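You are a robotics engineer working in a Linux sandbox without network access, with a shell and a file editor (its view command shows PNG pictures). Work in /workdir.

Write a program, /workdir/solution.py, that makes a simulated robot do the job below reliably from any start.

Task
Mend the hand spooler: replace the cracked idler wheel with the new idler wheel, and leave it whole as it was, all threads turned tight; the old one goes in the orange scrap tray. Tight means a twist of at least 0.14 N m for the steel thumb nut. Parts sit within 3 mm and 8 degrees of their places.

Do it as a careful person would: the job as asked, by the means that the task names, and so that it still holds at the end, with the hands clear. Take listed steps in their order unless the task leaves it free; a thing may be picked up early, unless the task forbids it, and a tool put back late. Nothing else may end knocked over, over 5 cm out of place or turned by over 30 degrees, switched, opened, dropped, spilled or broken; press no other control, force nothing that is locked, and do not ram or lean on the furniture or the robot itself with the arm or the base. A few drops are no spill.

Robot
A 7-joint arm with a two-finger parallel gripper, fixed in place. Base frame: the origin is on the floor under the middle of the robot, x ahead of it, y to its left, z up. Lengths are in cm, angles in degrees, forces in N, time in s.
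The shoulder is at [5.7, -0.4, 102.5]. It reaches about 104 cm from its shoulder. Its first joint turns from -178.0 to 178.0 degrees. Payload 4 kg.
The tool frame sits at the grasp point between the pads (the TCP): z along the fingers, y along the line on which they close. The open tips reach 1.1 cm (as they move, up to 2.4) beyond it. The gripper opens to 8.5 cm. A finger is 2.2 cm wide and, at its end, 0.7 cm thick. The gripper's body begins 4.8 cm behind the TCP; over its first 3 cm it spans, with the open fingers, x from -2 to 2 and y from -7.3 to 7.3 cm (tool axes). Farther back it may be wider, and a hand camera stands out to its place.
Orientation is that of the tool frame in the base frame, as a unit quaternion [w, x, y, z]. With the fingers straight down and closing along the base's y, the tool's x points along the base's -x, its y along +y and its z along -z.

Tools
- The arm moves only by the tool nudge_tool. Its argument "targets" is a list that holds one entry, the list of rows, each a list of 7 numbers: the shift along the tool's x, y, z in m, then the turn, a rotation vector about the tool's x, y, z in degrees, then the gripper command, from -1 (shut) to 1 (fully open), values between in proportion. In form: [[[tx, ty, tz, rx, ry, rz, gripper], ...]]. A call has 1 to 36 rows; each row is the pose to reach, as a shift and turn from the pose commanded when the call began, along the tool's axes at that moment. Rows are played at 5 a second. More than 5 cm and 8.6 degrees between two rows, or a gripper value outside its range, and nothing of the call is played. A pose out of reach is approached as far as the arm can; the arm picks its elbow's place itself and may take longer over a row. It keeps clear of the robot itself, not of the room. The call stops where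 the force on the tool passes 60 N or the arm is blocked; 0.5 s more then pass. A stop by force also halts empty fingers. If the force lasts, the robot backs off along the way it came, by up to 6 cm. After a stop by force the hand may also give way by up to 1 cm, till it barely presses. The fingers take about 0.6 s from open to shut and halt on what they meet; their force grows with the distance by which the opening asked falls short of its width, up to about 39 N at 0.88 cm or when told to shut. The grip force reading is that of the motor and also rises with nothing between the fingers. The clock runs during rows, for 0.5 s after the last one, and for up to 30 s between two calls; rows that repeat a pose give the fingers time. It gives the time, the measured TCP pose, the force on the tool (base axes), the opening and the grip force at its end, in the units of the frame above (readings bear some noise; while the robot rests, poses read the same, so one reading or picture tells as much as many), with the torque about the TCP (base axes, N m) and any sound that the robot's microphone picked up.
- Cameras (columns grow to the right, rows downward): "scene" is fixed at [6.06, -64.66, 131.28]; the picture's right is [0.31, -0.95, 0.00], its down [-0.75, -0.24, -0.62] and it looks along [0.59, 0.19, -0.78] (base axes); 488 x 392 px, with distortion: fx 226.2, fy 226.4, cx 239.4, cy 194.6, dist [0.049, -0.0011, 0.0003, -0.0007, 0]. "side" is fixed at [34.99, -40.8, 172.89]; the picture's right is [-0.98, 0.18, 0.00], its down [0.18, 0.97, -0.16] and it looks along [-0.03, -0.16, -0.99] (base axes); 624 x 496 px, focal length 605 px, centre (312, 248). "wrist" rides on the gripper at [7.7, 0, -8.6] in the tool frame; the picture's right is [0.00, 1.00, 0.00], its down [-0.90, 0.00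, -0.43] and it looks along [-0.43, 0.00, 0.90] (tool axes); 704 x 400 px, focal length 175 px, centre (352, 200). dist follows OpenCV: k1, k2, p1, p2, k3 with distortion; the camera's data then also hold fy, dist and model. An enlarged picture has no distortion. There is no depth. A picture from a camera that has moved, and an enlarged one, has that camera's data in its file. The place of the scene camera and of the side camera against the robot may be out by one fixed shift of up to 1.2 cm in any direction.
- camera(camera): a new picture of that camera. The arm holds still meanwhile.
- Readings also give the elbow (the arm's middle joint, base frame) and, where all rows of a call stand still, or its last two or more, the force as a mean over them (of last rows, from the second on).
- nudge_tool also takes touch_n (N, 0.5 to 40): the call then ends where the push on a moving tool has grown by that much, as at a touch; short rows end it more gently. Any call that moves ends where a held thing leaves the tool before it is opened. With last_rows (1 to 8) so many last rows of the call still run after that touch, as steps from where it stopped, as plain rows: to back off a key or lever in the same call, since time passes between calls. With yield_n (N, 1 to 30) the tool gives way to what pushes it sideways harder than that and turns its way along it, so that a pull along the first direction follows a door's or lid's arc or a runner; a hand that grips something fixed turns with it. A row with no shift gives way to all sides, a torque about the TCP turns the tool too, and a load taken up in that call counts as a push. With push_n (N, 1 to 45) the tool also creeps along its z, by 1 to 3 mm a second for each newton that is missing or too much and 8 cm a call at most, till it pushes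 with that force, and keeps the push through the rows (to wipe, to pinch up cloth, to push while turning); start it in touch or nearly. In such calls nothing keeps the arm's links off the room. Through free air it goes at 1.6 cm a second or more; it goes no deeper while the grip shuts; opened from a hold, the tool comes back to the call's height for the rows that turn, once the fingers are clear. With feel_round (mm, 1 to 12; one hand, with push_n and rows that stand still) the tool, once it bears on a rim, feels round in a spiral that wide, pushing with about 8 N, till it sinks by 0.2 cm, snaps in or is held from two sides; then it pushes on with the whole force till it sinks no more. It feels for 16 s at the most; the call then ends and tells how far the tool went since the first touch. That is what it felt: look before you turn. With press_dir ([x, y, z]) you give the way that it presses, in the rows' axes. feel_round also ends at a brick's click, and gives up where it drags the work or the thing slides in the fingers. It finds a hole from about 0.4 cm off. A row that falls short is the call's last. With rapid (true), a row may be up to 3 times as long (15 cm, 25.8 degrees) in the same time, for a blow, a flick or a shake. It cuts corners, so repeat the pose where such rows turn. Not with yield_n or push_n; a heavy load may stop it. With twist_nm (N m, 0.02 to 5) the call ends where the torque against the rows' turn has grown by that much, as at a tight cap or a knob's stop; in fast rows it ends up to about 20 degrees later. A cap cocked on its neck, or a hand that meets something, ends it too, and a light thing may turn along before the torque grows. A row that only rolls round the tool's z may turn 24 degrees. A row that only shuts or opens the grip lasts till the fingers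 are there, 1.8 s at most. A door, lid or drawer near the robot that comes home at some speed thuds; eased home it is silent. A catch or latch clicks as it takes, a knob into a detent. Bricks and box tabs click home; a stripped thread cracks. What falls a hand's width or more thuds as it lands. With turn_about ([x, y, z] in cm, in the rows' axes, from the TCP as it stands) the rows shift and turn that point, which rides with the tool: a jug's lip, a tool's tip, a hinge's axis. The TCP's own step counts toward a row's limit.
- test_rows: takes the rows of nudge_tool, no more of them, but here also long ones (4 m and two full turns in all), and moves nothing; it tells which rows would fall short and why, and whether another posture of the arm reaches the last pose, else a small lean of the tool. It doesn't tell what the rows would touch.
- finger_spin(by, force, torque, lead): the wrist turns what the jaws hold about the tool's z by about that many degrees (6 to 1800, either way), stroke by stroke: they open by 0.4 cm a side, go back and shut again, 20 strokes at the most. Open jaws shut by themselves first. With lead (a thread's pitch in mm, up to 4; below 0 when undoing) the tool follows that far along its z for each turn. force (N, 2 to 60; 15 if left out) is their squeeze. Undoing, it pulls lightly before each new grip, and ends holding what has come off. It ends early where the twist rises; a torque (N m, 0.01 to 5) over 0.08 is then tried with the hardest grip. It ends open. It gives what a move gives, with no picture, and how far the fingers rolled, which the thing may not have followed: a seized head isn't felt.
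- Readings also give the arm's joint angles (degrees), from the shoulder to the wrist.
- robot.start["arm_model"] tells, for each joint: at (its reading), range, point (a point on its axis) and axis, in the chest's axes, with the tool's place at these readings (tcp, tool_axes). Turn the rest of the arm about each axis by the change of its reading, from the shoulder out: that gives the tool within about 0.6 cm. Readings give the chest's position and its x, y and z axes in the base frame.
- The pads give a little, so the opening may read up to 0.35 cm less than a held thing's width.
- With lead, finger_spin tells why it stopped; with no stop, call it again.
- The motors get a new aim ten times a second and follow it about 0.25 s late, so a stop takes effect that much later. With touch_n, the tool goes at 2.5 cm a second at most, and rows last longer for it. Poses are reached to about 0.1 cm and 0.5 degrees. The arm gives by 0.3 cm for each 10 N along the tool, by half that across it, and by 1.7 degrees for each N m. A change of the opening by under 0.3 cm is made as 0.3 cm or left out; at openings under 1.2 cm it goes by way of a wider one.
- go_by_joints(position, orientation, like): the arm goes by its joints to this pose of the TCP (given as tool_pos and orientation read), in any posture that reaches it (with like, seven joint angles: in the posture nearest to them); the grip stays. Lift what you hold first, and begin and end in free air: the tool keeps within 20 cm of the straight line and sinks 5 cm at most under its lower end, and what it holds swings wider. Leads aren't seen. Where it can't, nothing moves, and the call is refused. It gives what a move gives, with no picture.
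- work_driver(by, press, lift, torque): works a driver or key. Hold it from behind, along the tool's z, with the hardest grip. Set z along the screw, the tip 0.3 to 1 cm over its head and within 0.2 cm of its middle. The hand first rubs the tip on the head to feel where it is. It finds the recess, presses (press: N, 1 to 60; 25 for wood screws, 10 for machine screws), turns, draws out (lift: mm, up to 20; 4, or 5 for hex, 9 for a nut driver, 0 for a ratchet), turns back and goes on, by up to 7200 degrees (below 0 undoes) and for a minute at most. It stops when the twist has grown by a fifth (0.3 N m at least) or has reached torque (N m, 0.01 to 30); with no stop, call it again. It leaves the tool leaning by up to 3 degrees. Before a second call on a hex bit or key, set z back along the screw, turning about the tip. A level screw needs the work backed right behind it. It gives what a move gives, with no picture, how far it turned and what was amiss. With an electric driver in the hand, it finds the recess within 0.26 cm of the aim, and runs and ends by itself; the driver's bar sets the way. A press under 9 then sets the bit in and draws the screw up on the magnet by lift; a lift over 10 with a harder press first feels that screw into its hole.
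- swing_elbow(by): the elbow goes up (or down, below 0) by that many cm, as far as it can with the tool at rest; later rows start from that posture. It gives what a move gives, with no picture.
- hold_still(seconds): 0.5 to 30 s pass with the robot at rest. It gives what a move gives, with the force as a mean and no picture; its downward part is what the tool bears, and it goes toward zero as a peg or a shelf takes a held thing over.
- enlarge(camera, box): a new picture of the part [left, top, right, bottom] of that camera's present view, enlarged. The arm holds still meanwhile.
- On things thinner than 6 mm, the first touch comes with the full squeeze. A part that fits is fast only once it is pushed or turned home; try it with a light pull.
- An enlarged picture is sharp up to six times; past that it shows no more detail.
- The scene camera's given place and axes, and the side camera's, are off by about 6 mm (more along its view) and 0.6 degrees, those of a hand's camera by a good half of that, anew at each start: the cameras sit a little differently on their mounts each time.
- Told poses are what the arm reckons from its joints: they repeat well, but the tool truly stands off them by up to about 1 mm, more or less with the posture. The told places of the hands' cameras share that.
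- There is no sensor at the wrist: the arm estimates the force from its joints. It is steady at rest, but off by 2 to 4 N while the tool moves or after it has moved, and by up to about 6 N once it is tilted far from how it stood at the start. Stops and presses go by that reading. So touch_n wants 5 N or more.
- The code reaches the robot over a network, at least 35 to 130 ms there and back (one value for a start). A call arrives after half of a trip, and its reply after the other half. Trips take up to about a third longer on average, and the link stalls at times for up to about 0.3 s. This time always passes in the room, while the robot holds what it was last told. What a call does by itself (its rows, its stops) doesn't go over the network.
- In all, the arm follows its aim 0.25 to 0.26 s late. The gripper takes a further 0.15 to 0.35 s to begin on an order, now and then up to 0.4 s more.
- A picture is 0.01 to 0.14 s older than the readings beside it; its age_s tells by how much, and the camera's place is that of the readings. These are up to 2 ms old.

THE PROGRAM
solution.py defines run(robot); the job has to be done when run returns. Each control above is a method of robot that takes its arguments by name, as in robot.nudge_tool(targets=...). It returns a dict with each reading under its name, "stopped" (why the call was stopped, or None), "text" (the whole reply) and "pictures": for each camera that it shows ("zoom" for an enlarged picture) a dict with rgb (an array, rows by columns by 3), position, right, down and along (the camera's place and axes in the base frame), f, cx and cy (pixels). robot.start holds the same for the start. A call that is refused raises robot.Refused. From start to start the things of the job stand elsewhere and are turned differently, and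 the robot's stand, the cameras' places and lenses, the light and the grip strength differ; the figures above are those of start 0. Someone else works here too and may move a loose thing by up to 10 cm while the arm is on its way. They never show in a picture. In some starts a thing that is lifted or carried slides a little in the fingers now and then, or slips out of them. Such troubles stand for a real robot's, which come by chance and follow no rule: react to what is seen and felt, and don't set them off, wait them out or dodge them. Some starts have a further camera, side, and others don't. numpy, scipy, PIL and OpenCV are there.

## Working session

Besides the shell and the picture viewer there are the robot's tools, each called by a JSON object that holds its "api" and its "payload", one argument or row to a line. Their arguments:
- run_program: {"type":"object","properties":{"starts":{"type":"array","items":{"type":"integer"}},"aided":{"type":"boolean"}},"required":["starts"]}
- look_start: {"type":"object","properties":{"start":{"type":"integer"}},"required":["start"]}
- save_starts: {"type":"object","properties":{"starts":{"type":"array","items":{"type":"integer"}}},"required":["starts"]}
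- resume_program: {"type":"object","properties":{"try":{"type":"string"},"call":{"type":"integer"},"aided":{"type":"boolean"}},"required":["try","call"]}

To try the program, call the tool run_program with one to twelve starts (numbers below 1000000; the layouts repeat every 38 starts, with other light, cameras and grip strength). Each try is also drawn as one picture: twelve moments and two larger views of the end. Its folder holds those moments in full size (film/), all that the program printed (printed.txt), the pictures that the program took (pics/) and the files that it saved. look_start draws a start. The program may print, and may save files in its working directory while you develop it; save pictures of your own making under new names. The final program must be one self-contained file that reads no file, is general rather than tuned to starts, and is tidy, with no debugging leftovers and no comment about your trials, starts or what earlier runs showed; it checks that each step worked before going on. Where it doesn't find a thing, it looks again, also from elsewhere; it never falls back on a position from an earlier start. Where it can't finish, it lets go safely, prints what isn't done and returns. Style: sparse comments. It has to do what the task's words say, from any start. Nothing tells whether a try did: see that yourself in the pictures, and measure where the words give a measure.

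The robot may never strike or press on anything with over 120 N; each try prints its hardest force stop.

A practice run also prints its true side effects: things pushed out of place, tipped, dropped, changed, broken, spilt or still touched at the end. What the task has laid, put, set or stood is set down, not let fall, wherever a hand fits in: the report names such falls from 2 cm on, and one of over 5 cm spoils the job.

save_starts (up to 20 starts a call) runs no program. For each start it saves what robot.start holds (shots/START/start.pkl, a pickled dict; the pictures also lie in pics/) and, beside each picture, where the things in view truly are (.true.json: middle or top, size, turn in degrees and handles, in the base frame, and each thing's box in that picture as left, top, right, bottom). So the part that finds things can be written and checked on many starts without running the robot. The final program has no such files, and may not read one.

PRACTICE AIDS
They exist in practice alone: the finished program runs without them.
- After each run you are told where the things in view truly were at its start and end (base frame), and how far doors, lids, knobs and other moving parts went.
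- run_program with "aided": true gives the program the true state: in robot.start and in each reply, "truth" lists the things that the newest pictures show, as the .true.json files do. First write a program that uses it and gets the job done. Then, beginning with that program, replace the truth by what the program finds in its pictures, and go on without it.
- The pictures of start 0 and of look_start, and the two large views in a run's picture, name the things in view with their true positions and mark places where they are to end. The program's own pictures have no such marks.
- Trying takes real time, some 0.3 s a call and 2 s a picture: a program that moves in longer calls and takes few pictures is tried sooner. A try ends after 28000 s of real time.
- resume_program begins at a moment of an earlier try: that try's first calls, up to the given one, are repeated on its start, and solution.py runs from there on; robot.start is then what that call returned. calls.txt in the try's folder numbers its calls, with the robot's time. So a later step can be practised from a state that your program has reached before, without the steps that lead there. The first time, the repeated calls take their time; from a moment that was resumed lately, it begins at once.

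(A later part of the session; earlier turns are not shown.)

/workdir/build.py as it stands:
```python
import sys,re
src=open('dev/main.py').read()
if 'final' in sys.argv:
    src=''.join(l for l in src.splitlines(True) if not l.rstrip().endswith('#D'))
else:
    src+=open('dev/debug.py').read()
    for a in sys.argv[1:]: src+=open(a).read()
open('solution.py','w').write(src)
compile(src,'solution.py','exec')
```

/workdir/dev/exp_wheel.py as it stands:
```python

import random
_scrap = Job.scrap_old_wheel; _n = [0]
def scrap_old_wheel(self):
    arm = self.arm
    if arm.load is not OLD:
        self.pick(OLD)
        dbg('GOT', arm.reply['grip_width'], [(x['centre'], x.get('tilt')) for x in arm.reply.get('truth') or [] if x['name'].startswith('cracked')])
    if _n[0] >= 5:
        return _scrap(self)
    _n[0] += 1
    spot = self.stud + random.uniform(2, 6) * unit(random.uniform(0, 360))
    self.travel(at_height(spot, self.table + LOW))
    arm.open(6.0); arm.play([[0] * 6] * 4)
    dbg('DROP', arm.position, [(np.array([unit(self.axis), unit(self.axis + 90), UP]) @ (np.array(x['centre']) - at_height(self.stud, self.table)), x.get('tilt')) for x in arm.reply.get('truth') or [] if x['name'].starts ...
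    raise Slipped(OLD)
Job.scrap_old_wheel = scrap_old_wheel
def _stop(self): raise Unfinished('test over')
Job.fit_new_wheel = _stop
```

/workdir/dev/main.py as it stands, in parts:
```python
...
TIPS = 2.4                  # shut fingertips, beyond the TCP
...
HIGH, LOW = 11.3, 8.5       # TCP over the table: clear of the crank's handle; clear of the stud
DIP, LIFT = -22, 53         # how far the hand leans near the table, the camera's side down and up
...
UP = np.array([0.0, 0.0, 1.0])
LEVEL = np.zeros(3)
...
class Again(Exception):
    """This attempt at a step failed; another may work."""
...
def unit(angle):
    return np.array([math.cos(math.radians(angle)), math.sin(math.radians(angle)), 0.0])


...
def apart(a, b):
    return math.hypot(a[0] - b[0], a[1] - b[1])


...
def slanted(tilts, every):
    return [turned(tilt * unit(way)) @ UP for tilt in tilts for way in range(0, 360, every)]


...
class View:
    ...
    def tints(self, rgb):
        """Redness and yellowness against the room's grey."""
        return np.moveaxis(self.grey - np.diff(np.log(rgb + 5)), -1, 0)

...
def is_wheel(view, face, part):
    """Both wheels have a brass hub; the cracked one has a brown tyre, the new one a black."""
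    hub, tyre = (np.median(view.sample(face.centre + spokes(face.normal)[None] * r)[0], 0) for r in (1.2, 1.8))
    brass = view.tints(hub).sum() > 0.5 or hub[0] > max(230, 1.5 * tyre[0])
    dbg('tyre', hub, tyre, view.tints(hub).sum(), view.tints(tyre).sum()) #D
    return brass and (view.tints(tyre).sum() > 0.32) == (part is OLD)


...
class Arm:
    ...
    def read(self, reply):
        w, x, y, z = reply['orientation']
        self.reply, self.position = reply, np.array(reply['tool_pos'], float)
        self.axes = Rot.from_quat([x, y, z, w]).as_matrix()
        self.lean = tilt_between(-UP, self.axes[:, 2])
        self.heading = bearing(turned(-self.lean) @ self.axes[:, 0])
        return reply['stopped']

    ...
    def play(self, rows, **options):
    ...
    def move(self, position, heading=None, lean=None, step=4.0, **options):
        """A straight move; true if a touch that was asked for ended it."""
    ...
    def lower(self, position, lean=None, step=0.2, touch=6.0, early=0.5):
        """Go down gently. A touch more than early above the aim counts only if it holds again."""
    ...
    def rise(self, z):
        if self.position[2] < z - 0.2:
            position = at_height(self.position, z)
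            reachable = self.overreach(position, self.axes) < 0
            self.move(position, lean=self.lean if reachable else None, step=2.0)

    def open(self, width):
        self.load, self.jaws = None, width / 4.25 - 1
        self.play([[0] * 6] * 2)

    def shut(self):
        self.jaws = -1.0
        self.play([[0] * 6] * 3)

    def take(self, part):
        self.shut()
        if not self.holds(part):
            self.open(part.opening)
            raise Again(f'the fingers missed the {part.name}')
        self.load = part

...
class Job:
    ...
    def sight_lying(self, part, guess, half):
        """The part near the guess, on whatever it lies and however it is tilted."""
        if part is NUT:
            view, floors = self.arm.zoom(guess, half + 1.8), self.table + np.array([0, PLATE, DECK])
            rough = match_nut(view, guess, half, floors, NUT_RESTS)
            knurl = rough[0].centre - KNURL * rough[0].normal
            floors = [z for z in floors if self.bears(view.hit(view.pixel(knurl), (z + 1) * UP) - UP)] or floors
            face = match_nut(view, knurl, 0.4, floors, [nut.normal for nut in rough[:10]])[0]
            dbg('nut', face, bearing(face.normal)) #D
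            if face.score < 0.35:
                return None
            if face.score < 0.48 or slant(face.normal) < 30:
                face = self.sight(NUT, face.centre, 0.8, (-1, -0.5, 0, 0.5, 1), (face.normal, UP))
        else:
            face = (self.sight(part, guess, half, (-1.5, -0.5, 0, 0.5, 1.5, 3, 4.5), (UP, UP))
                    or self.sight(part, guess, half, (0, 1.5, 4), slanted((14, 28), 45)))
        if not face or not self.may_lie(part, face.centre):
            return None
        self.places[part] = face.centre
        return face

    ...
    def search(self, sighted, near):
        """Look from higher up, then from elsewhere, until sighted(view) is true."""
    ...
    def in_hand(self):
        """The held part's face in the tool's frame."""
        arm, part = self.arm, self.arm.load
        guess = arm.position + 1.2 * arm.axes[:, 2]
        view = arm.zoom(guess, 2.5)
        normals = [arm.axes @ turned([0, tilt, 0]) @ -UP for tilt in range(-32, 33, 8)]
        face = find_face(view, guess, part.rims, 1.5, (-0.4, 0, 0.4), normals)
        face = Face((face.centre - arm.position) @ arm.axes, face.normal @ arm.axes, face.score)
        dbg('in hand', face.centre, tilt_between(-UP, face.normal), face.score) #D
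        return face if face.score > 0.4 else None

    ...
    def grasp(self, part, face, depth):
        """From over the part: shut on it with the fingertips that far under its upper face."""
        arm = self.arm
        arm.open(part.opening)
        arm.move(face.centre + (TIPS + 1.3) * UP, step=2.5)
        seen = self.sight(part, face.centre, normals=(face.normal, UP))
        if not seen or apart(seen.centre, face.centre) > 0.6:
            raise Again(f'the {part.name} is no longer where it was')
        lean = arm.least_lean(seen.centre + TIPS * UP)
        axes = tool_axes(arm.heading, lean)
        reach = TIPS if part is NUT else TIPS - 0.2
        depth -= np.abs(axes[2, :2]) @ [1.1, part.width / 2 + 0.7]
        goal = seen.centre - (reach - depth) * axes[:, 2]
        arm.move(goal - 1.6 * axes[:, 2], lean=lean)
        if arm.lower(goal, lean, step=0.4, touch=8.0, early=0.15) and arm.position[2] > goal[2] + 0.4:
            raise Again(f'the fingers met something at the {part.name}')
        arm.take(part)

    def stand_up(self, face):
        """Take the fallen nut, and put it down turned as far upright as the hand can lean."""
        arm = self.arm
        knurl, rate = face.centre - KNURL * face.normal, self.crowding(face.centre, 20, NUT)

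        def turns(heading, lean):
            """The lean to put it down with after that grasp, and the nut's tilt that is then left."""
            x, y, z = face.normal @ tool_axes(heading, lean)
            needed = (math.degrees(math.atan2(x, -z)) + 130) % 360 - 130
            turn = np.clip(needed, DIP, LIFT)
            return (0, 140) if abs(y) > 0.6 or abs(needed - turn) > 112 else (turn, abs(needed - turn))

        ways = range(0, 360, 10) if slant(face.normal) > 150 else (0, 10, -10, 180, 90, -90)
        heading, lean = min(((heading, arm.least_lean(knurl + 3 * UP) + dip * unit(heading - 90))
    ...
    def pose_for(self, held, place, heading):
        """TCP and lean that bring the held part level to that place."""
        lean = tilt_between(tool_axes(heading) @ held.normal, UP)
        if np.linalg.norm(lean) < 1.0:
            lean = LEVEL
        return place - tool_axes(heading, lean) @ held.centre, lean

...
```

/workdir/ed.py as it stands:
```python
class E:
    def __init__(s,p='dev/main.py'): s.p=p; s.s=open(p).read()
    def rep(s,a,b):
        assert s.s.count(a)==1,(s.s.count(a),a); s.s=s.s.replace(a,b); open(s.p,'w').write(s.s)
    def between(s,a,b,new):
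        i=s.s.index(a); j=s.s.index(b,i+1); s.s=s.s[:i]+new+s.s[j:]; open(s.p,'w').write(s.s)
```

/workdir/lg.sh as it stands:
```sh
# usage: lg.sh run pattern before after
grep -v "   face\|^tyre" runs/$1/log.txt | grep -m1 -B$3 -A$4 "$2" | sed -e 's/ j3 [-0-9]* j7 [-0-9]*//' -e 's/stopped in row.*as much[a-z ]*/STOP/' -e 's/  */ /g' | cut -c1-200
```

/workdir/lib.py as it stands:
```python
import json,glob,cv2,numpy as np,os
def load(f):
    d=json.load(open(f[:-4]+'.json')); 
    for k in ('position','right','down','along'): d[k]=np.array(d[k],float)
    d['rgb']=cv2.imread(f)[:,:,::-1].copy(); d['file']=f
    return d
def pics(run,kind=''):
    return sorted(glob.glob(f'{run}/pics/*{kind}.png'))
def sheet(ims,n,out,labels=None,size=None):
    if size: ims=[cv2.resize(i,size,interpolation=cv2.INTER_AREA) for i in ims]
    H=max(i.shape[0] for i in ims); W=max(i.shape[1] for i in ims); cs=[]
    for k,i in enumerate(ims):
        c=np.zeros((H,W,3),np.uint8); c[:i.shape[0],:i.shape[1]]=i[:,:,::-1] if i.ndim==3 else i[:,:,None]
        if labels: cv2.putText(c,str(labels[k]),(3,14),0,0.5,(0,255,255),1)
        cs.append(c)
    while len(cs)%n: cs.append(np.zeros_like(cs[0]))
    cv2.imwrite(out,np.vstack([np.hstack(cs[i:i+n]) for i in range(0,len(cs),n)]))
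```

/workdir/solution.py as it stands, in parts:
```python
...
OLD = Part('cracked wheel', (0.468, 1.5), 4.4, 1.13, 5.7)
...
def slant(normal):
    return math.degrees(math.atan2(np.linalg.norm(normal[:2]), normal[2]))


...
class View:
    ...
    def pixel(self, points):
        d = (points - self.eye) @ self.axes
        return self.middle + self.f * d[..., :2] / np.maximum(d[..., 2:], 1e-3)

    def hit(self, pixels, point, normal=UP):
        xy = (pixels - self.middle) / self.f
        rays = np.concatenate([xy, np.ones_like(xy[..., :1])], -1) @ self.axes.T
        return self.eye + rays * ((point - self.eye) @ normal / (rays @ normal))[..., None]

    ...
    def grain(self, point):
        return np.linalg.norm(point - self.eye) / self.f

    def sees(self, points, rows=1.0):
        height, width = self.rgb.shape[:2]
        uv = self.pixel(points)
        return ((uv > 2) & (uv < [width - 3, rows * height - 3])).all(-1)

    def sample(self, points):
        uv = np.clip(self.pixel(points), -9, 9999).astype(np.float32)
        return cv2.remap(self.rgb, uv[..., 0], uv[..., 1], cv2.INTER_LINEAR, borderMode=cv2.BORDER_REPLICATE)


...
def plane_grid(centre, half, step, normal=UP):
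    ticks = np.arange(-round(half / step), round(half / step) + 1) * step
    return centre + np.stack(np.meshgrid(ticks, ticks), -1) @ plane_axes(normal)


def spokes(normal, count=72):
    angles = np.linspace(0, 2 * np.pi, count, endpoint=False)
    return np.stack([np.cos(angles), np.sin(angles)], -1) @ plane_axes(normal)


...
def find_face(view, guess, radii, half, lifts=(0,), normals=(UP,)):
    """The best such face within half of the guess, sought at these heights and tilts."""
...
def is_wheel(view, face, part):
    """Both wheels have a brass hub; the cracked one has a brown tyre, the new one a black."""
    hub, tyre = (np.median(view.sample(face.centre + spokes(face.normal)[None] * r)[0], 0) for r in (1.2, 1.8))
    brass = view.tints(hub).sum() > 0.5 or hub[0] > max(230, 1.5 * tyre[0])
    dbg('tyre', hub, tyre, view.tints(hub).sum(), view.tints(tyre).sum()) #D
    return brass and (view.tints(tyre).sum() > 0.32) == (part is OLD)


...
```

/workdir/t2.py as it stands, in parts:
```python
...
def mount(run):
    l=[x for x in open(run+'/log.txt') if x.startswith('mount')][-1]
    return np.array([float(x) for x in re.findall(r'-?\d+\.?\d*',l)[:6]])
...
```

```bash
cd /workdir && bash lg.sh 024_start29 "AGAIN the fingers met" 18 2; echo; grep -v "   face\|^tyre" runs/024_start28/log.txt | grep -A22 "^DROP" | tail -24 | sed -e 's/ j3 [-0-9]* j7 [-0-9]*//' -e 's/  */ /g' | cut -c1-150
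```

```text
 t425.1 [ 29.34 -65. 82.48] h-72.9 l0.3 w6.08 F[-0.7, -1.8, 0.3] 
DROP [ 29.34 -65. 82.48] [(array([0.04, 3.18, 2.75]), 160)]
AGAIN the cracked wheel slipped out of the fingers
== scrap_old_wheel
 t426.4 [ 29.38 -65.01 85.3 ] h-72.9 l0.4 w6.08 F[-1.5, -2.3, -0.4] 
 t427.6 [ 29.29 -64.97 86.14] h-72.9 l0.1 w6.08 F[-1.0, -0.9, -1.4] 
sight cracked wheel <[ 29.69 -64.78 76.99] 21.6d q0.98>
 t429.5 [ 27.82 -58.76 85.31] h-72.2 l0.1 w6.08 F[-1.2, -1.7, -0.6] 
rims (3.47, 3.92) <[ 34.69 -59.76 77.92] 0.0d q0.88>
rims (1.16,) <[ 25.41 -62.72 77.73] 0.0d q0.97>
stud [-0.09 0.16 0.16] 9.71 0.06
 t431.2 [ 29.79 -64.81 85.22] h-68.2 l0.3 w6.08 F[-1.2, -1.2, -0.9] 
 t432.2 [ 29.8 -64.82 85.23] h-68.2 l0.3 w5.76 F[-1.2, -1.3, -0.8] 
 t433.6 [ 29.61 -64.78 80.69] h-68.1 l0.1 w5.76 F[-2.0, -1.0, -0.5] 
sight cracked wheel <[ 29.66 -64.8 77.02] 20.7d q0.99>
 t435.0 [ 29.67 -64.73 79.84] h-68.2 l0.1 w5.76 F[-1.8, -0.3, 0.5] 
 t436.4 [ 29.79 -64.86 79.72] h-68.0 l0.4 w5.76 F[-0.6, 0.5, 0.8] {'touch_n': 8.0} STOP
 t437.7 [ 29.81 -64.84 79.74] h-67.8 l0.2 w5.76 F[-0.6, 0.2, 1.0] {'touch_n': 8.0} STOP
AGAIN the fingers met something at the cracked wheel
== scrap_old_wheel
 t439.3 [ 29.69 -64.78 85.24] h-67.9 l0.1 w5.76 F[-1.7, -0.3, 0.2] 

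--
DROP [ 46.86 -27.64 82.45] [(array([-1.21, -4.75, 2. ]), 136)]
AGAIN the cracked wheel slipped out of the fingers
== scrap_old_wheel
 t444.4 [ 46.84 -27.68 85.34] h49.9 l0.4 w6.04 F[-1.0, -1.2, 0.6] 
 t445.6 [ 46.82 -27.61 86.29] h49.9 l0.3 w6.04 F[-0.6, -0.2, 0.8] 
sight cracked wheel <[ 46.15 -27.09 76.18] 29.0d q0.41>
sight cracked wheel <[ 46.12 -27.04 76.32] 43.4d q0.89>
 t450.8 [ 46.19 -27.04 85.23] h-42.5 l0.0 w6.04 F[-0.5, -0.7, -0.5] 
 t452.3 [ 46.19 -27.04 85.22] h-42.5 l0.0 w5.76 F[-0.6, -0.6, -0.5] 
 t453.9 [ 46.15 -27. 80.06] h-42.5 l0.0 w5.76 F[-1.8, -1.0, 1.2] 
sight cracked wheel <[ 46.12 -27.02 76.33] 44.3d q0.80>
AGAIN the cracked wheel is no longer where it was
== scrap_old_wheel
 t455.8 [ 46.11 -27.04 85.35] h-42.5 l0.2 w5.76 F[-1.1, -0.1, -0.6] 
 t457.0 [ 46.07 -27.02 86.25] h-42.5 l0.2 w5.76 F[-0.5, -0.7, 1.1] 
sight cracked wheel <[ 48.16 -29.23 81.03] 12.9d q0.39>
sight cracked wheel <[ 48.1 -29.19 80.82] 23.9d q0.39>
 t459.9 [ 42.05 -24.22 93.05] h-33.8 l0.4 w5.76 F[-0.5, -0.4, 1.3] 
sight cracked wheel <[ 46.25 -26.97 76.3 ] 26.6d q0.40>
sight cracked wheel <[ 46.21 -26.92 76.3 ] 43.7d q0.95>
 t463.9 [ 46.23 -26.99 86.21] h26.3 l0.1 w5.76 F[-0.7, -0.4, -0.4] 
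sight cracked wheel <[ 48.2 -26.27 80.95] 22.2d q0.33>
sight cracked wheel <[ 46.23 -27.02 76.32] 34.8d q0.42>
```

```bash
cd /workdir && cat zs.py; grep -n "^tyre" runs/024_start28/log.txt | sed -n 8,22p | cut -c1-100; python3 - <<'EOF'
import re
for s in (28,29):
    L=open(f'runs/024_start{s}/calls.txt').read().splitlines()
    print([l[:40] for l in L if re.search(r'44[5-9]\.|45[0-4]\.' if s==28 else r'42[7-9]\.|43[0-4]\.',l)])
EOF
```

```text
import sys
from lib import *
run=sys.argv[1]; a,b=int(sys.argv[2]),int(sys.argv[3])
fs=[f for f in pics(run) if a<=int(os.path.basename(f)[:3])<=b]
n=int(sys.argv[4]) if len(sys.argv)>4 else 4
w=1600//n
sheet([load(f)['rgb'] for f in fs],n,'v/a.png',[os.path.basename(f)[:-4] for f in fs],(w,w*400//704))
151:tyre [115.3   81.98  19.75] [106.58  77.    48.38] 1.46 0.62
155:tyre [110.58  78.36  18.36] [89.06 63.77 39.32] 1.48 0.63
172:tyre [248.06 234.25 133.42] [127.59  90.52  57.39] 0.48 0.63
176:tyre [255.   248.83 139.52] [116.4   82.98  52.  ] 0.47 0.64
182:tyre [172.98 132.72  40.65] [70.76 50.67 30.76] 1.24 0.63
200:tyre [158.61 117.82  35.22] [89.08 65.16 41.01] 1.28 0.59
212:tyre [201.87 151.74  46.7 ] [74.99 53.42 32.36] 1.27 0.64
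230:tyre [254.47 209.24  73.03] [97.15 69.95 43.77] 1.08 0.62
242:tyre [190.94 143.38  43.14] [69.84 49.77 30.26] 1.28 0.63
262:tyre [74.24 53.99 12.85] [93.69 67.97 43.56] 1.37 0.59
268:tyre [64.52 52.69 33.52] [65.86 49.14 31.44] 0.47 0.54
282:tyre [56.23 40.4   7.76] [97.57 71.02 45.34] 1.45 0.59
293:tyre [244.8  240.42 236.78] [85.67 81.57 75.46] -0.09 -0.00
296:tyre [75.81 71.95 66.56] [79.12 74.87 69.36] 0.00 0.00
299:tyre [81.11 77.22 71.5 ] [84.64 80.75 74.49] -0.00 -0.00
['169 445.6 s nudge_tool', '170 445.7 s enlarge', '171 446.2 s enlarge', '172 447.0 s camera', '173 450.8 s nudge_tool', '174 452.3 s nudge_tool', '175 453.9 s nudge_tool', '176 454.0 s enlarge']
['148 427.6 s nudge_tool', '149 427.7 s enlarge', '150 428.1 s camera', '151 429.5 s nudge_tool', '152 429.6 s enlarge', '153 429.7 s enlarge', '154 431.2 s nudge_tool', '155 432.2 s nudge_tool', '156 433.6 s nudge_tool', '157 433.6 s enlarge']
```

```bash
cd /workdir && for d in runs/0{0,1}*_start* runs/023_start*; do case $d in runs/018*|runs/019*) continue;; esac; r=$(cat $d/log.txt $d/printed.txt 2>/dev/null | grep -h "slipped" | sort | uniq -c | sed 's/  */ /g' | tr '\n' ';'); [ -n "$r" ] && echo $d $r | cut -c1-170; done; ls -d runs/0{0,1}*_start* runs/023_start* | wc -l; grep -l "left the tool" runs/*/log.txt | tr '\n' ' '; grep -h "left the tool" runs/*/log.txt | grep -o " \(ste\|cra\|new\)\[" | sort | uniq -c
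```

```text
runs/015_start1 2 AGAIN the new wheel slipped out of the fingers;
runs/017_start17 2 AGAIN the thumb nut slipped out of the fingers;
runs/023_start17 2 AGAIN the thumb nut slipped out of the fingers;
runs/023_start26 8 AGAIN the thumb nut slipped out of the fingers;
runs/023_start34 6 AGAIN the thumb nut slipped out of the fingers;
69
runs/015_start1/log.txt runs/017_start17/log.txt runs/018_start27/log.txt runs/018_start28/log.txt runs/019_start30/log.txt runs/019_start32/log.txt runs/019_start33/log.txt runs/020_start1/log.txt runs/020_start30/log.txt runs/023_start17/log.txt runs/023_start26/log.txt runs/023_start34/log.txt      16  ste[
```

```bash
cd /workdir && cat > /tmp/e2.py <<'EOF'
from ed import E
e = E()
e.rep("brass = view.tints(hub).sum() > 0.5 or", "brass = view.tints(hub).sum() > 1.1 - face.score or")
e.rep("(0, 1.5, 4), slanted((14, 28), 45)))", "(0, 1.2, 2.4, 4), slanted((14, 28), 45) + slanted((42, 56), 24)))")
e.rep("for tilt in range(-32, 33, 8)]", "for tilt in range(-48, 49, 8)]")
e.rep('''        if np.linalg.norm(lean) < 1.0:
            lean = LEVEL
''', '''        angle = np.linalg.norm(lean)
        lean = lean * min(1, -DIP / angle) if angle > 1 else LEVEL
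''')
e.rep('''and arm.position[2] > goal[2] + 0.4:
            raise Again(f'the fingers met something at the {part.name}')
        arm.take(part)
''', '''and arm.position[2] > goal[2] + 0.4:
            if 1 < apart(seen.centre, self.stud) < 11:
                self.places[part] = self.drag_clear(seen.centre)
            raise Again(f'the fingers met something at the {part.name}')
        arm.take(part)

    def drag_clear(self, top):
        """With the fingertips, draw a part that they can't get round away from the row of wheels."""
        arm, across = self.arm, unit(self.axis + 90)
        away = across * math.copysign(3.0, (top - self.stud) @ across)
        arm.rise(self.table + LOW)
        arm.shut()
        arm.move(top + (TIPS + 1.8) * UP, step=2.0)
        if arm.lower(top + (TIPS - 0.6) * UP, early=1.2):
            arm.play([[*(share * away @ arm.axes / 100), 0, 0, 0] for share in np.linspace(0.1, 1, 12)], push_n=4)
        return top + away
''')
EOF
PYTHONPATH=. python3 /tmp/e2.py && python3 - <<'EOF'
s=open('dev/exp_wheel.py').read()
s=s.replace("spot = self.stud + random.uniform(2, 6) * unit(random.uniform(0, 360))","spot = self.stud + random.uniform(1.2, 3.8) * unit(self.axis + random.choice((-90, 90)) + random.uniform(-50, 50))")
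open('dev/exp_wheel.py','w').write(s)
EOF
python3 build.py dev/exp_wheel.py && python3 -c "import solution" && echo ok; grep -n "" runs/024_start29/calls.txt | sed -n 145,149p
```

```text
ok
145:145 423.7 s nudge_tool
146:146 425.1 s nudge_tool
147:147 426.4 s nudge_tool
148:148 427.6 s nudge_tool
149:149 427.7 s enlarge
```

{"api": "run_program", "payload": {
  "starts": [25,28,29,30],
  "aided": true
}}

```text
start 25: the program ran to its end; ended at 836 s after 577 calls; force stops 0; side effects: none; picture: runs/025_start25/film.png
truly, at the start (base frame, cm): hand spooler middle [44.8, -47.0, 76.4], turned -158.0 degrees; new idler wheel middle [52.7, -20.6, 74.6], turned -99.0 degrees; steel thumb nut middle [43.1, -47.7, 78.9], turned -158.0 degrees; cracked idler wheel middle [43.1, -47.7, 77.4], turned -158.0 degrees; tray top [66.3, -16.8, 74.4], turned -135.0 degrees; orange scrap tray middle [66.3, -16.8, 75.0], turned -135.0 degrees; crank wheel middle [49.1, -45.3, 77.4], turned to 0.0 degrees (shut 0.0, open 360.0); bobbin pulley middle [39.9, -49.0, 77.5], turned to 0.0 degrees (shut 0.0, open 360.0)
truly, at the end (base frame, cm): hand spooler middle [44.8, -47.0, 76.4], turned -158.0 degrees; new idler wheel middle [52.7, -20.6, 74.6], turned -99.0 degrees; steel thumb nut middle [40.3, -35.9, 74.8], turned 12.0 degrees; cracked idler wheel middle [59.7, -53.4, 76.2], turned 16.0 degrees; tray top [66.3, -16.8, 74.4], turned -135.0 degrees; tall lace wall middle [18.5, -69.5, 81.1], turned -135.0 degrees; lace spire middle [18.2, -52.1, 78.9], turned -135.0 degrees; lace fence middle [13.1, -64.0, 76.8], turned -135.0 degrees; lace fence middle [10.4, -61.3, 76.8], turned -135.0 degrees; lace fence middle [15.8, -66.7, 76.8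], turned -135.0 degrees; tall lace wall middle [21.2, -72.1, 81.1], turned -135.0 degrees; lace fence middle [7.7, -58.6, 76.8], turned -135.0 degrees; lace roof middle [28.4, -61.7, 77.3], turned -45.0 degrees; narrow panel holder middle [17.1, -68.0, 74.9], turned -135.0 degrees; tall lace wall middle [23.9, -74.8, 81.1], turned -135.0 degrees; tall lace wall middle [26.6, -77.5, 81.1], turned -135.0 degrees
truly, parts that move: crank wheel turns from 0 (shut) to 360 (open) degrees: 0 at the start, 0 to 0 on the way, -0 at the end; bobbin pulley turns from 0 (shut) to 360 (open) degrees: 0 at the start, 0 to 0 on the way, 0 at the end
AGAIN the cracked wheel slipped out of the fingers
AGAIN the cracked wheel is no longer where it was
Stopped: the cracked wheel was not found. Not done: putting the cracked wheel in the tray, fitting the new wheel, putting the nut back on, tightening the nut.

start 28: the program ran to its end; ended at 1371 s after 1138 calls; force stops 0; side effects: none; picture: runs/025_start28/film.png
truly, at the start (base frame, cm): hand spooler middle [50.3, -30.1, 76.4], turned -132.0 degrees; new idler wheel middle [38.3, -45.6, 74.6], turned -155.0 degrees; steel thumb nut middle [49.0, -31.4, 78.9], turned -132.0 degrees; cracked idler wheel middle [49.0, -31.4, 77.4], turned -132.0 degrees; tray top [66.3, -16.8, 74.4], turned -135.0 degrees; crank wheel middle [53.4, -26.7, 77.4], turned to 0.0 degrees (shut 0.0, open 360.0); bobbin pulley middle [46.7, -34.0, 77.5], turned to 0.0 degrees (shut 0.0, open 360.0); orange scrap tray middle [66.3, -16.8, 75.0], turned -135.0 degrees; hand spooler leaflet middle [78.4, -51.8, 87.3], turned -119.0 degrees
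truly, at the end (base frame, cm): hand spooler middle [50.3, -30.1, 76.4], turned -133.0 degrees; new idler wheel middle [38.3, -45.6, 74.6], turned -155.0 degrees; steel thumb nut middle [59.3, -39.1, 74.8], turned 177.0 degrees; cracked idler wheel middle [54.1, -26.2, 80.1], turned 150.0 degrees; tray top [66.3, -16.8, 74.4], turned -135.0 degrees; lace spire middle [18.2, -52.1, 78.9], turned -135.0 degrees; lace fence middle [7.7, -58.6, 76.8], turned -135.0 degrees; lace fence middle [10.4, -61.3, 76.8], turned -135.0 degrees; lace fence middle [13.1, -64.0, 76.8], turned -135.0 degrees; tall lace wall middle [18.5, -69.5, 81.1], turned -135.0 degrees; lace fence middle [15.8, -66.7, 76.8], turned -135.0 degrees; narrow panel holder middle [17.1, -68.0, 74.9], turned -135.0 degrees; lace roof middle [28.4, -61.7, 77.3], turned -45.0 degrees; tall lace wall middle [21.2, -72.1, 81.1], turned -135.0 degrees; tall lace wall middle [23.9, -74.8, 81.1], turned -135.0 degrees; tall lace wall middle [26.6, -77.5, 81.1], turned -135.0 degrees
truly, parts that move: crank wheel turns from 0 (shut) to 360 (open) degrees: 0 at the start, 0 to 8.2 on the way, 8.2 at the end; bobbin pulley turns from 0 (shut) to 360 (open) degrees: 0 at the start, -12.1 to 0.5 on the way, -12.1 at the end
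AGAIN the cracked wheel slipped out of the fingers
AGAIN the fingers met something at the cracked wheel
AGAIN the cracked wheel slipped out of the fingers
AGAIN the cracked wheel slipped out of the fingers
AGAIN the fingers met something at the cracked wheel
AGAIN the cracked wheel slipped out of the fingers
AGAIN the cracked wheel slipped out of the fingers
AGAIN the cracked wheel slipped out of the fingers
AGAIN the cracked wheel is no longer where it was
AGAIN the cracked wheel is no longer where it was
AGAIN the cracked wheel is no longer where it was
AGAIN the cracked wheel is no longer where it was
Stopped: the cracked wheel was not found. Not done: putting the cracked wheel in the tray, fitting the new wheel, putting the nut back on, tightening the nut.

start 29: the program ran to its end; ended at 528 s after 222 calls; force stops 0; side effects: none; picture: runs/025_start29/film.png
truly, at the start (base frame, cm): hand spooler middle [30.5, -61.2, 76.4], turned -162.0 degrees; new idler wheel middle [12.3, -71.6, 74.6], turned -3.0 degrees; steel thumb nut middle [28.8, -61.8, 78.9], turned -162.0 degrees; cracked idler wheel middle [28.8, -61.8, 77.4], turned -162.0 degrees; tray top [50.0, -58.7, 74.4], turned 180.0 degrees; lace spire middle [-9.0, -49.7, 78.9], turned 180.0 degrees; lace fence middle [-21.0, -46.9, 76.8], turned -180.0 degrees; lace fence middle [-21.0, -50.7, 76.8], turned -180.0 degrees; lace fence middle [-21.0, -54.5, 76.8], turned -180.0 degrees; tall lace wall middle [-21.0, -62.2, 81.1], turned -180.0 degrees; lace roof middle [-8.5, -63.7, 77.3], turned -90.0 degrees; lace fence middle [-21.0, -58.3, 76.8], turned -180.0 degrees; tall lace wall middle [-21.0, -66.0, 81.1], turned -180.0 degrees; narrow panel holder middle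 [-21.0, -60.2, 74.9], turned 180.0 degrees; tall lace wall middle [-21.0, -69.8, 81.1], turned -180.0 degrees
truly, at the end (base frame, cm): hand spooler middle [30.5, -61.2, 76.4], turned -162.0 degrees; new idler wheel middle [12.3, -71.6, 74.6], turned -3.0 degrees; steel thumb nut middle [26.8, -49.7, 74.8], turned 64.0 degrees; cracked idler wheel middle [50.1, -58.7, 75.0], turned 88.0 degrees; tray top [50.0, -58.7, 74.4], turned -180.0 degrees; orange scrap tray middle [50.0, -58.7, 75.0], turned -180.0 degrees; crank wheel middle [34.9, -59.8, 77.4], turned to 0.9 degrees (shut 0.0, open 360.0); bobbin pulley middle [25.5, -62.8, 77.5], turned to 4.4 degrees (shut 0.0, open 360.0); hand spooler leaflet middle [35.3, -87.3, 87.3], turned -180.0 degrees
truly, parts that move: crank wheel turns from 0 (shut) to 360 (open) degrees: 0 at the start, 0 to 2 on the way, 0.9 at the end; bobbin pulley turns from 0 (shut) to 360 (open) degrees: 0 at the start, -4.2 to 4.4 on the way, 4.4 at the end
AGAIN the cracked wheel slipped out of the fingers
AGAIN the cracked wheel is no longer where it was
AGAIN the cracked wheel slipped out of the fingers
AGAIN the cracked wheel slipped out of the fingers
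AGAIN the cracked wheel slipped out of the fingers
AGAIN the cracked wheel slipped out of the fingers
Stopped: test over. Not done: fitting the new wheel, putting the nut back on, tightening the nut.

start 30: the program ran to its end; ended at 851 s after 582 calls; force stops 0; side effects: none; picture: runs/025_start30/film.png
truly, at the start (base frame, cm): hand spooler middle [27.5, -47.4, 76.4], turned -147.0 degrees; new idler wheel middle [3.7, -43.1, 74.6], turned 48.0 degrees; steel thumb nut middle [26.0, -48.4, 78.9], turned -147.0 degrees; cracked idler wheel middle [26.0, -48.4, 77.4], turned -147.0 degrees; tray top [45.0, -53.7, 74.4], turned -180.0 degrees; crank wheel middle [31.4, -44.8, 77.4], turned to 0.0 degrees (shut 0.0, open 360.0); orange scrap tray middle [45.0, -53.7, 75.0], turned -180.0 degrees; bobbin pulley middle [23.1, -50.3, 77.5], turned to 0.0 degrees (shut 0.0, open 360.0)
truly, at the end (base frame, cm): hand spooler middle [27.5, -47.4, 76.4], turned -147.0 degrees; new idler wheel middle [3.7, -43.1, 74.6], turned 48.0 degrees; steel thumb nut middle [31.5, -60.1, 74.8], turned -99.0 degrees; cracked idler wheel middle [24.1, -35.0, 76.2], turned 61.0 degrees; tray top [45.0, -53.7, 74.4], turned -180.0 degrees; lace fence middle [-25.4, -38.1, 76.8], turned 179.0 degrees; lace fence middle [-25.5, -41.9, 76.8], turned 179.0 degrees; lace fence middle [-25.5, -45.7, 76.8], turned 179.0 degrees; tall lace wall middle [-25.6, -53.2, 81.1], turned 179.0 degrees; lace fence middle [-25.6, -49.5, 76.8], turned 179.0 degrees; lace spire middle [-14.0, -44.7, 78.9], turned -180.0 degrees; tall lace wall middle [-25.7, -57.0, 81.1], turned 179.0 degrees; narrow panel holder middle [-25.6, -51.4, 74.9], turned 179.0 degrees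; tall lace wall middle [-25.8, -60.9, 81.1], turned 179.0 degrees; tall lace wall middle [-25.8, -64.7, 81.1], turned 179.0 degrees; lace roof middle [-13.5, -58.7, 77.3], turned -90.0 degrees
truly, parts that move: crank wheel turns from 0 (shut) to 360 (open) degrees: 0 at the start, 0 to 2.2 on the way, 2.1 at the end; bobbin pulley turns from 0 (shut) to 360 (open) degrees: 0 at the start, 0 to 2 on the way, 2 at the end
AGAIN the cracked wheel slipped out of the fingers
AGAIN the cracked wheel slipped out of the fingers
AGAIN the cracked wheel slipped out of the fingers
AGAIN the cracked wheel slipped out of the fingers
Stopped: the cracked wheel was not found. Not done: putting the cracked wheel in the tray, fitting the new wheel, putting the nut back on, tightening the nut.
```

```bash
cd /workdir; for s in 25 28 29 30; do echo == $s; grep -h "^DROP\|^GOT\|^AGAIN the [fc].*\(met\|longer\)" runs/025_start$s/log.txt | uniq -c | sed -e 's/  */ /g' -e 's/array//g' | cut -c1-100; done; for s in 25 30; do grep -v "   face\|^tyre" runs/025_start$s/log.txt | tac | grep -m1 -B16 "^DROP" | tac | sed -e 's/ j3 [-0-9]* j7 [-0-9]*//' -e 's/  */ /g' | cut -c1-130; done
```

```text
== 25
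 1 GOT 4.39 [([43.1, -47.7, 81.2], 1)]
 1 DROP [ 44.09 -48.88 82.4 ] [(([-13.18, 11.54, 2.23]), 90)]
 1 AGAIN the cracked wheel is no longer where it was
== 28
 1 GOT 4.40 [([49.0, -31.4, 81.1], 0)]
 1 DROP [ 50.65 -33.3 82.43] [(([0.35, 2.59, 3.2 ]), 30)]
 1 AGAIN the fingers met something at the cracked wheel
 1 GOT 4.40 [([51.5, -34.0, 80.8], 1)]
 1 DROP [ 50.86 -31.23 82.46] [(([2.87, 4.88, 1.8 ]), 141)]
 1 GOT 4.36 [([50.8, -36.8, 80.1], 141)]
 1 DROP [ 50.62 -34.46 82.5 ] [(([1.05, 2.57, 2.8 ]), 160)]
 1 AGAIN the fingers met something at the cracked wheel
 1 GOT 4.36 [([50.9, -34.4, 80.8], 180)]
 1 DROP [ 47.95 -29.8 82.44] [(([ 3.01, -6.31, 1.4 ]), 23)]
 1 GOT 4.36 [([42.5, -29.5, 81.0], 23)]
 1 DROP [ 49.64 -32.83 82.46] [(([0.62, 2.31, 3.4 ]), 36)]
 1 GOT 1.20 [([50.1, -33.5, 79.9], 90)]
 4 AGAIN the cracked wheel is no longer where it was
== 29
 1 GOT 4.39 [([28.8, -61.7, 81.1], 0)]
 1 DROP [ 27.08 -64.59 82.43] [(([2.06, 4.94, 1.96]), 42)]
 1 AGAIN the cracked wheel is no longer where it was
 1 GOT 4.37 [([28.2, -67.0, 80.2], 40)]
 1 DROP [ 31.31 -62.88 82.4 ] [(([-1.25, 0.87, 5.06]), 15)]
 1 GOT 4.37 [([30.1, -62.1, 80.8], 15)]
 1 DROP [ 29.88 -64.78 82.43] [(([0.63, 3.41, 2.26]), 0)]
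 1 GOT 4.39 [([29.1, -65.2, 80.8], 0)]
 1 DROP [ 27.23 -60.26 82.44] [(([-0.9 , -6.18, 1.46]), 158)]
 1 GOT 4.39 [([27.6, -55.5, 80.9], 157)]
 1 DROP [ 30.26 -58.36 82.43] [(([ 2.69, -3.87, 2.26]), 0)]
 1 GOT 4.39 [([25.0, -58.8, 80.8], 0)]
== 30
 1 GOT 4.39 [([26.0, -48.3, 81.0], 0)]
 1 DROP [ 26.23 -45.52 82.56] [(([ 1.7 , -4.91, 1.77]), 141)]
 1 GOT 4.36 [([21.9, -45.1, 80.1], 141)]
 1 DROP [ 23.74 -46.86 82.51] [(([ 1.01, -2.31, 3.37]), 142)]
 1 GOT 4.39 [([23.9, -46.8, 80.2], 143)]
 1 DROP [ 24.21 -47.59 82.52] [(([-0.54, -4.15, 2.17]), 0)]
 1 GOT 4.36 [([24.2, -44.6, 80.8], 0)]
 1 DROP [ 25.55 -46.85 82.52] [(([ -5.68, -12.26, 2.17]), 90)]
DROP [ 44.09 -48.88 82.4 ] [(array([-13.18, 11.54, 2.23]), 90)]
AGAIN the cracked wheel slipped out of the fingers
== scrap_old_wheel
 t342.7 [ 44.13 -48.82 85.3 ] h-158.0 l0.2 w6.08 F[0.0, -1.6, 0.5] 
 t343.9 [ 44.14 -48.87 86.29] h-158.0 l0.4 w6.08 F[0.2, -1.4, 0.3] 
sight cracked wheel <[ 44.99 -46.52 73.24] 18.6d q0.50>
sight cracked wheel <[ 42.29 -48.28 80.06] 41.7d q0.50>
 t350.9 [ 38.49 -41.82 92.91] h-52.1 l0.5 w6.08 F[-1.3, -0.7, 2.0] 
sight cracked wheel <[ 38.97 -49.2 72.08] 22.3d q0.61>
sight cracked wheel <[ 39.06 -49.2 72.7 ] 35.8d q0.62>
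sight cracked wheel <[ 43.09 -47.62 74.26] 8.8d q0.56>
sight cracked wheel <[ 43.09 -47.62 74.49] 41.8d q0.52>
sight cracked wheel <[ 33.77 -62.2 75.1 ] 0.0d q0.00>
sight cracked wheel <[ 34.62 -61.72 78.17] 66.6d q0.45>
sight cracked wheel <[ 52.75 -20.54 75.11] 0.2d q1.00>
sight cracked wheel <[ 52.75 -20.54 75.12] 0.1d q1.00>
sight cracked wheel <[ 39.84 -33.85 71.38] 35.3d q0.53>
DROP [ 25.55 -46.85 82.52] [(array([ -5.68, -12.26, 2.17]), 90)]
AGAIN the cracked wheel slipped out of the fingers
== scrap_old_wheel
 t429.1 [ 25.59 -46.88 85.28] h150.2 l0.4 w6.04 F[0.4, -0.9, -2.5] 
 t430.3 [ 25.47 -46.89 86.37] h150.2 l0.1 w6.04 F[0.7, -1.8, -2.2] 
sight cracked wheel <[ 26.06 -48.43 77.89] 9.9d q0.38>
sight cracked wheel <[ 24.62 -47.34 81.32] 53.1d q0.46>
 t438.4 [ 23.65 -42.18 93. ] h-67.4 l0.2 w6.04 F[-0.1, -0.7, -3.1] 
sight cracked wheel <[ 25.94 -48.26 74.33] 10.8d q0.56>
sight cracked wheel <[ 25.85 -48.29 72.78] 38.4d q0.59>
sight cracked wheel <[ 22.54 -50.59 74.47] 19.4d q0.61>
sight cracked wheel <[ 22.27 -50.55 72.8 ] 39.9d q0.69>
sight cracked wheel <[ 32.56 -44.03 80.48] 9.1d q0.43>
sight cracked wheel <[ 32.41 -44.07 80.74] 60.7d q0.53>
sight cracked wheel <[ 3.65 -43. 75.06] 0.3d q1.00>
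sight cracked wheel <[ 3.64 -43. 75.05] 0.3d q1.00>
sight cracked wheel <[ 25.94 -48.25 74.04] 4.7d q0.56>
```

```bash
cd /workdir && cat lib.py | head -50; cat t2.py | head -20; cat > /tmp/v1.py <<'EOF'
from lib import *
import solution as S
ims=[];names=[]
for run,p,first in (('runs/025_start25',(59.7,-53.4,76.2),125),('runs/025_start30',(24.1,-35.0,76.2),190),('runs/025_start28',(54.1,-26.2,80.1),260)):
    p=np.array(p); c=[]
    for f in pics(run):
        n=int(os.path.basename(f)[:3]) if os.path.basename(f)[3]=='_' else 9999
        if n<first or n>999: continue
        pic=load(f); v=S.View(pic)
        if v.sees(p+3*S.spokes(S.UP,8)).all(): c.append((v.grain(p),f,v))
    c.sort(key=lambda x:x[0]); used=[]
    for g,f,v in c:
        if any(np.linalg.norm(v.eye-u)<4 for u in used) or len(used)>=4: continue
        used.append(v.eye)
        tow=(v.eye-p)/np.linalg.norm(v.eye-p)
        ims.append(v.sample(S.plane_grid(p,4.5,0.03,tow))[::-1].clip(0,255).astype(np.uint8)); names.append(run[-2:]+' '+os.path.basename(f)[:-4]+f' g{g:.3f}')
sheet(ims,4,'v/a.png',names,(300,300))
EOF
PYTHONPATH=. python3 /tmp/v1.py
```

```text
import json,glob,cv2,numpy as np,os
def load(f):
    d=json.load(open(f[:-4]+'.json')); 
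    for k in ('position','right','down','along'): d[k]=np.array(d[k],float)
    d['rgb']=cv2.imread(f)[:,:,::-1].copy(); d['file']=f
    return d
def pics(run,kind=''):
    return sorted(glob.glob(f'{run}/pics/*{kind}.png'))
def sheet(ims,n,out,labels=None,size=None):
    if size: ims=[cv2.resize(i,size,interpolation=cv2.INTER_AREA) for i in ims]
    H=max(i.shape[0] for i in ims); W=max(i.shape[1] for i in ims); cs=[]
    for k,i in enumerate(ims):
        c=np.zeros((H,W,3),np.uint8); c[:i.shape[0],:i.shape[1]]=i[:,:,::-1] if i.ndim==3 else i[:,:,None]
        if labels: cv2.putText(c,str(labels[k]),(3,14),0,0.5,(0,255,255),1)
        cs.append(c)
    while len(cs)%n: cs.append(np.zeros_like(cs[0]))
    cv2.imwrite(out,np.vstack([np.hstack(cs[i:i+n]) for i in range(0,len(cs),n)]))
from solution import *
from lib import *
import re
def mount(run):
    l=[x for x in open(run+'/log.txt') if x.startswith('mount')][-1]
    return np.array([float(x) for x in re.findall(r'-?\d+\.?\d*',l)[:6]])
if __name__=='__main__':
  m=mount('runs/015_start2'); ims=[]
  for n in (122,126):
    v=View(load(f'runs/015_start2/pics/{n}_zoom.png'),m)
    g=v.hit(np.array([352,205.]),84.13*UP)
    f=find_face(v,g,NEW.rims,1.5,(0,),[UP,UP]); print(f.centre,tilt_between(UP,f.normal),f.score)
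    f2=fit_face(v,f.centre,(1.5,),f.normal,True); print(f2.centre,tilt_between(UP,f2.normal),f2.score)
    im=np.clip(v.rgb*2,0,255).astype(np.uint8)
    for r in NEW.rims:
        for p in rim_pixels(v,f.centre,f.normal,r,3): cv2.circle(im,tuple(np.rint(p).astype(int).tolist()),1,(255,0,0),-1)
    ims.append(im)
  sheet(ims,2,'v/a.png')Traceback (most recent call last):
  File "/tmp/v1.py", line 1, in <module>
    from lib import *
  File "/workdir/lib.py", line 1, in <module>
    import json,glob,cv2,numpy as np,os
ModuleNotFoundError: No module named 'cv2'
```

View /workdir/v/a.png

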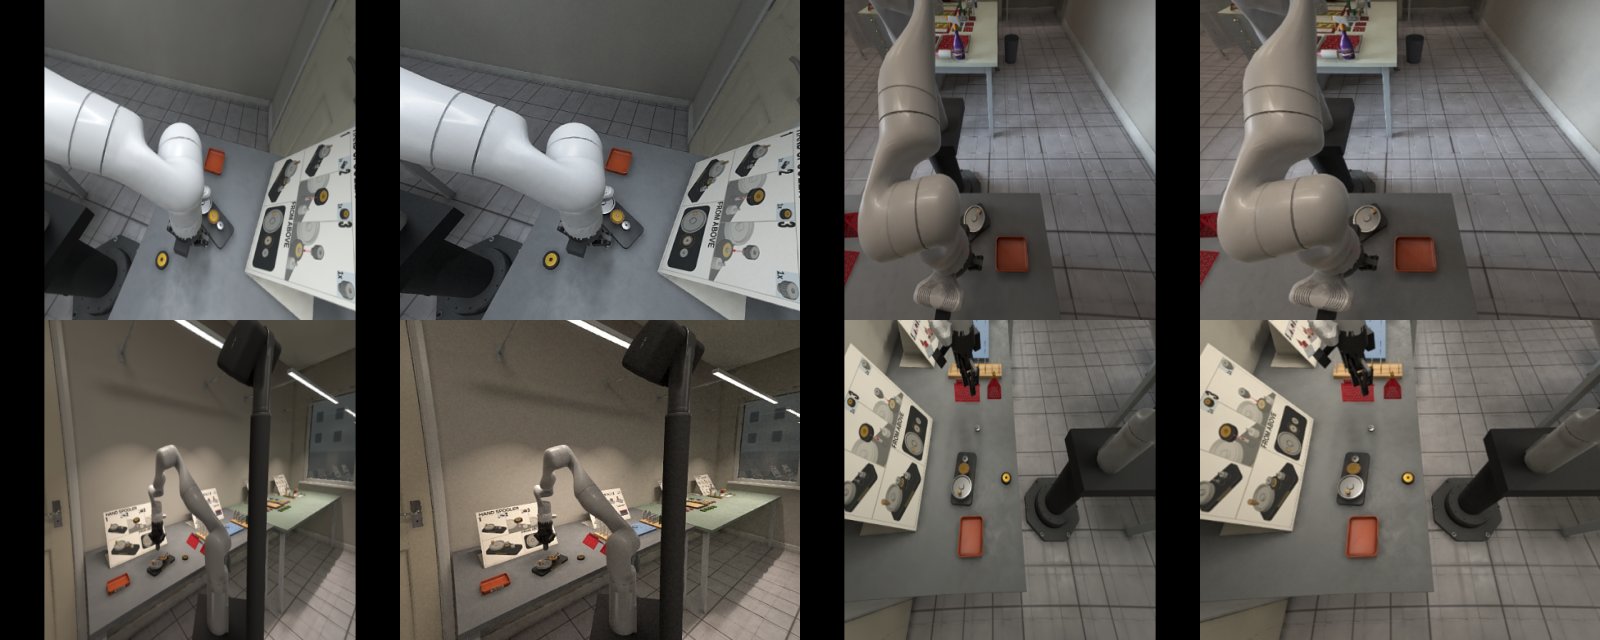

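```bash
cd /workdir && cp /tmp/v1.py v1.py && python3 v1.py
```

```text
(no output)
```

View /workdir/v/a.png

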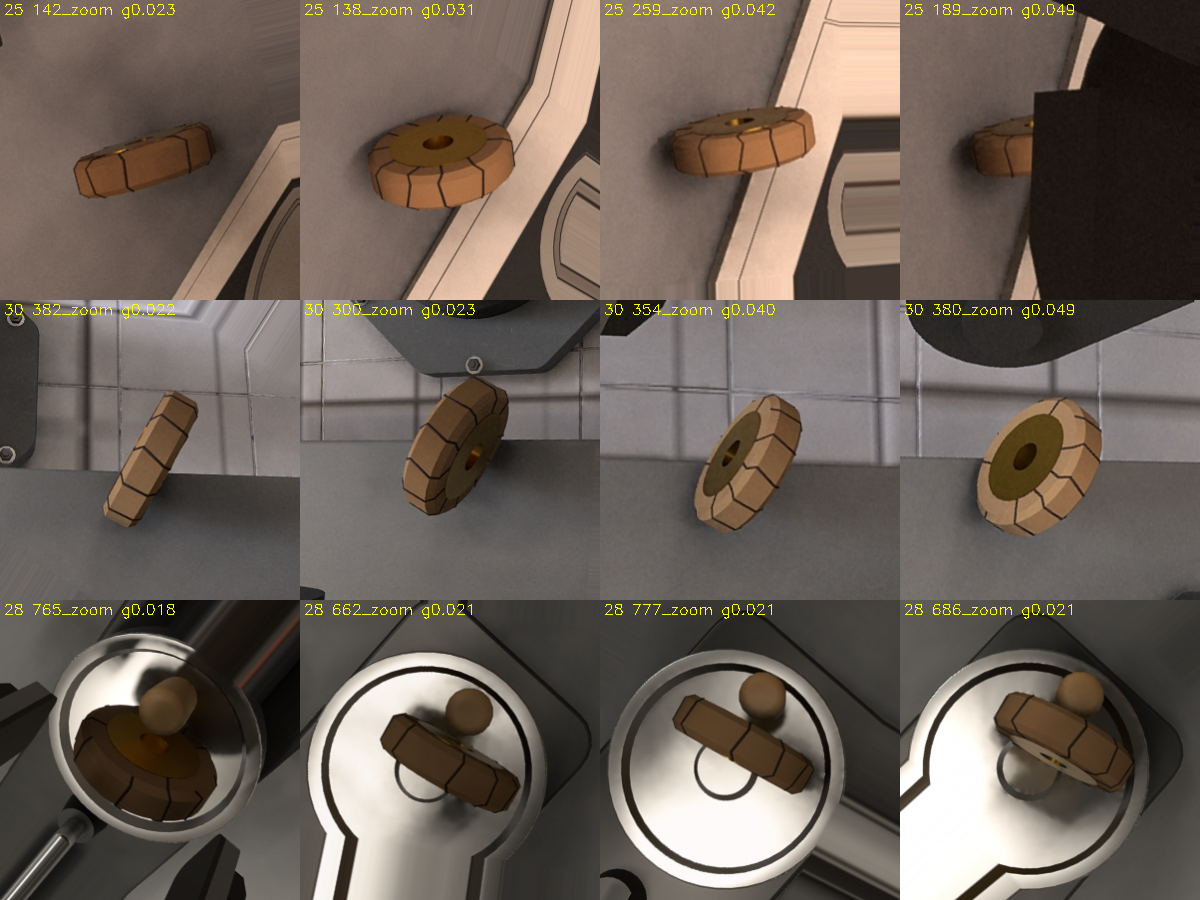

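```bash
cd /workdir && cat > t7.py <<'EOF'
from t2 import *
import solution as S, time
S.dbg=lambda *a:None
RESTS=slanted((14, 28), 45) + slanted((42, 56, 72, 90), 20)
for run,p,first in (('runs/025_start25',(59.7,-53.4,76.2),125),('runs/025_start30',(24.1,-35.0,76.2),190),('runs/025_start28',(54.1,-26.2,80.1),260)):
    p=np.array(p); m=mount(run); grey=View(load(pics(run,'wrist')[0])).grey; used=[]
    for f in sorted(pics(run,'zoom'),key=lambda f:int(os.path.basename(f).split('_')[0])):
        n=int(os.path.basename(f).split('_')[0])
        if n<first: continue
        v=View(load(f),m,grey); h,w=v.rgb.shape[:2]
        g=v.hit(np.array([w/2,h/2]),75.13*UP)
        off=np.linalg.norm(v.pixel(p)-[w/2,h/2])*v.grain(p)
        if off>3 or v.grain(p)*h>12 or any(np.linalg.norm(v.eye-u)<2 for u in used) or len(used)>6: continue
        used.append(v.eye); tow=(v.eye-g)/np.linalg.norm(v.eye-g); t=time.time()
        ns=[x for x in RESTS if x@tow>0.3]
        out=[]
        for half in (1.2,2.5):
            face=find_face(v,g,OLD.rims,half,(0,1.2,2.4,4.5),ns)
            out.append(f'q{face.score:.2f} d{face.centre-0.56*face.normal-p} s{slant(face.normal):.0f} view{face.normal@tow:.2f} {int(is_wheel(v,face,OLD))}')
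        print(run[-2:],n,f'off{off:.1f} el{slant(tow):.0f}',*out,f'{time.time()-t:.1f}s')
EOF
python3 t7.py | sed 's/  */ /g'
```

```text
25 141 off1.0 el21 q0.00 d[-1.07 0.59 -1.63] s0 view0.94 0 q0.48 d[ 0.52 0.6 -1. ] s43 view0.68 0 3.7s
30 300 off0.3 el21 q0.42 d[ 0.3 -0.18 3.16] s39 view0.95 0 q0.90 d[ 0.05 -0.03 -0.05] s90 view0.34 1 3.3s
30 382 off0.4 el21 q0.45 d[-0.06 -0.66 3.4 ] s40 view0.92 0 q0.45 d[-0.06 -0.66 3.4 ] s40 view0.92 0 3.6s
28 263 off1.8 el12 q0.50 d[0.99 1.44 0.54] s13 view0.92 0 q0.50 d[0.99 1.44 0.54] s13 view0.92 0 3.8s
28 268 off1.6 el13 q0.51 d[0.64 1.21 0. ] s31 view0.94 0 q0.51 d[0.64 1.21 0. ] s31 view0.94 0 3.9s
28 352 off0.3 el26 q0.72 d[-0.49 -0.92 -0.24] s47 view0.38 1 q0.72 d[-0.49 -0.92 -0.24] s47 view0.38 1 3.5s
28 356 off2.0 el27 q0.43 d[-0.64 1.48 -3.86] s91 view0.42 0 q0.99 d[-0.04 0. -0.09] s90 view0.41 1 3.7s
28 361 off0.2 el32 q0.39 d[ 0.32 0.63 -0.79] s26 view0.57 1 q0.39 d[ 0.32 0.63 -0.79] s26 view0.57 1 3.4s
28 364 off0.2 el25 q0.38 d[-0.61 -2.21 -2.21] s44 view0.70 0 q0.50 d[ 0.42 0.79 -0.62] s44 view0.38 1 4.0s
28 374 off1.7 el10 q0.37 d[ 0.73 1.72 -0.43] s58 view0.62 0 q0.37 d[ 0.73 1.72 -0.43] s58 view0.62 0 4.2s
```

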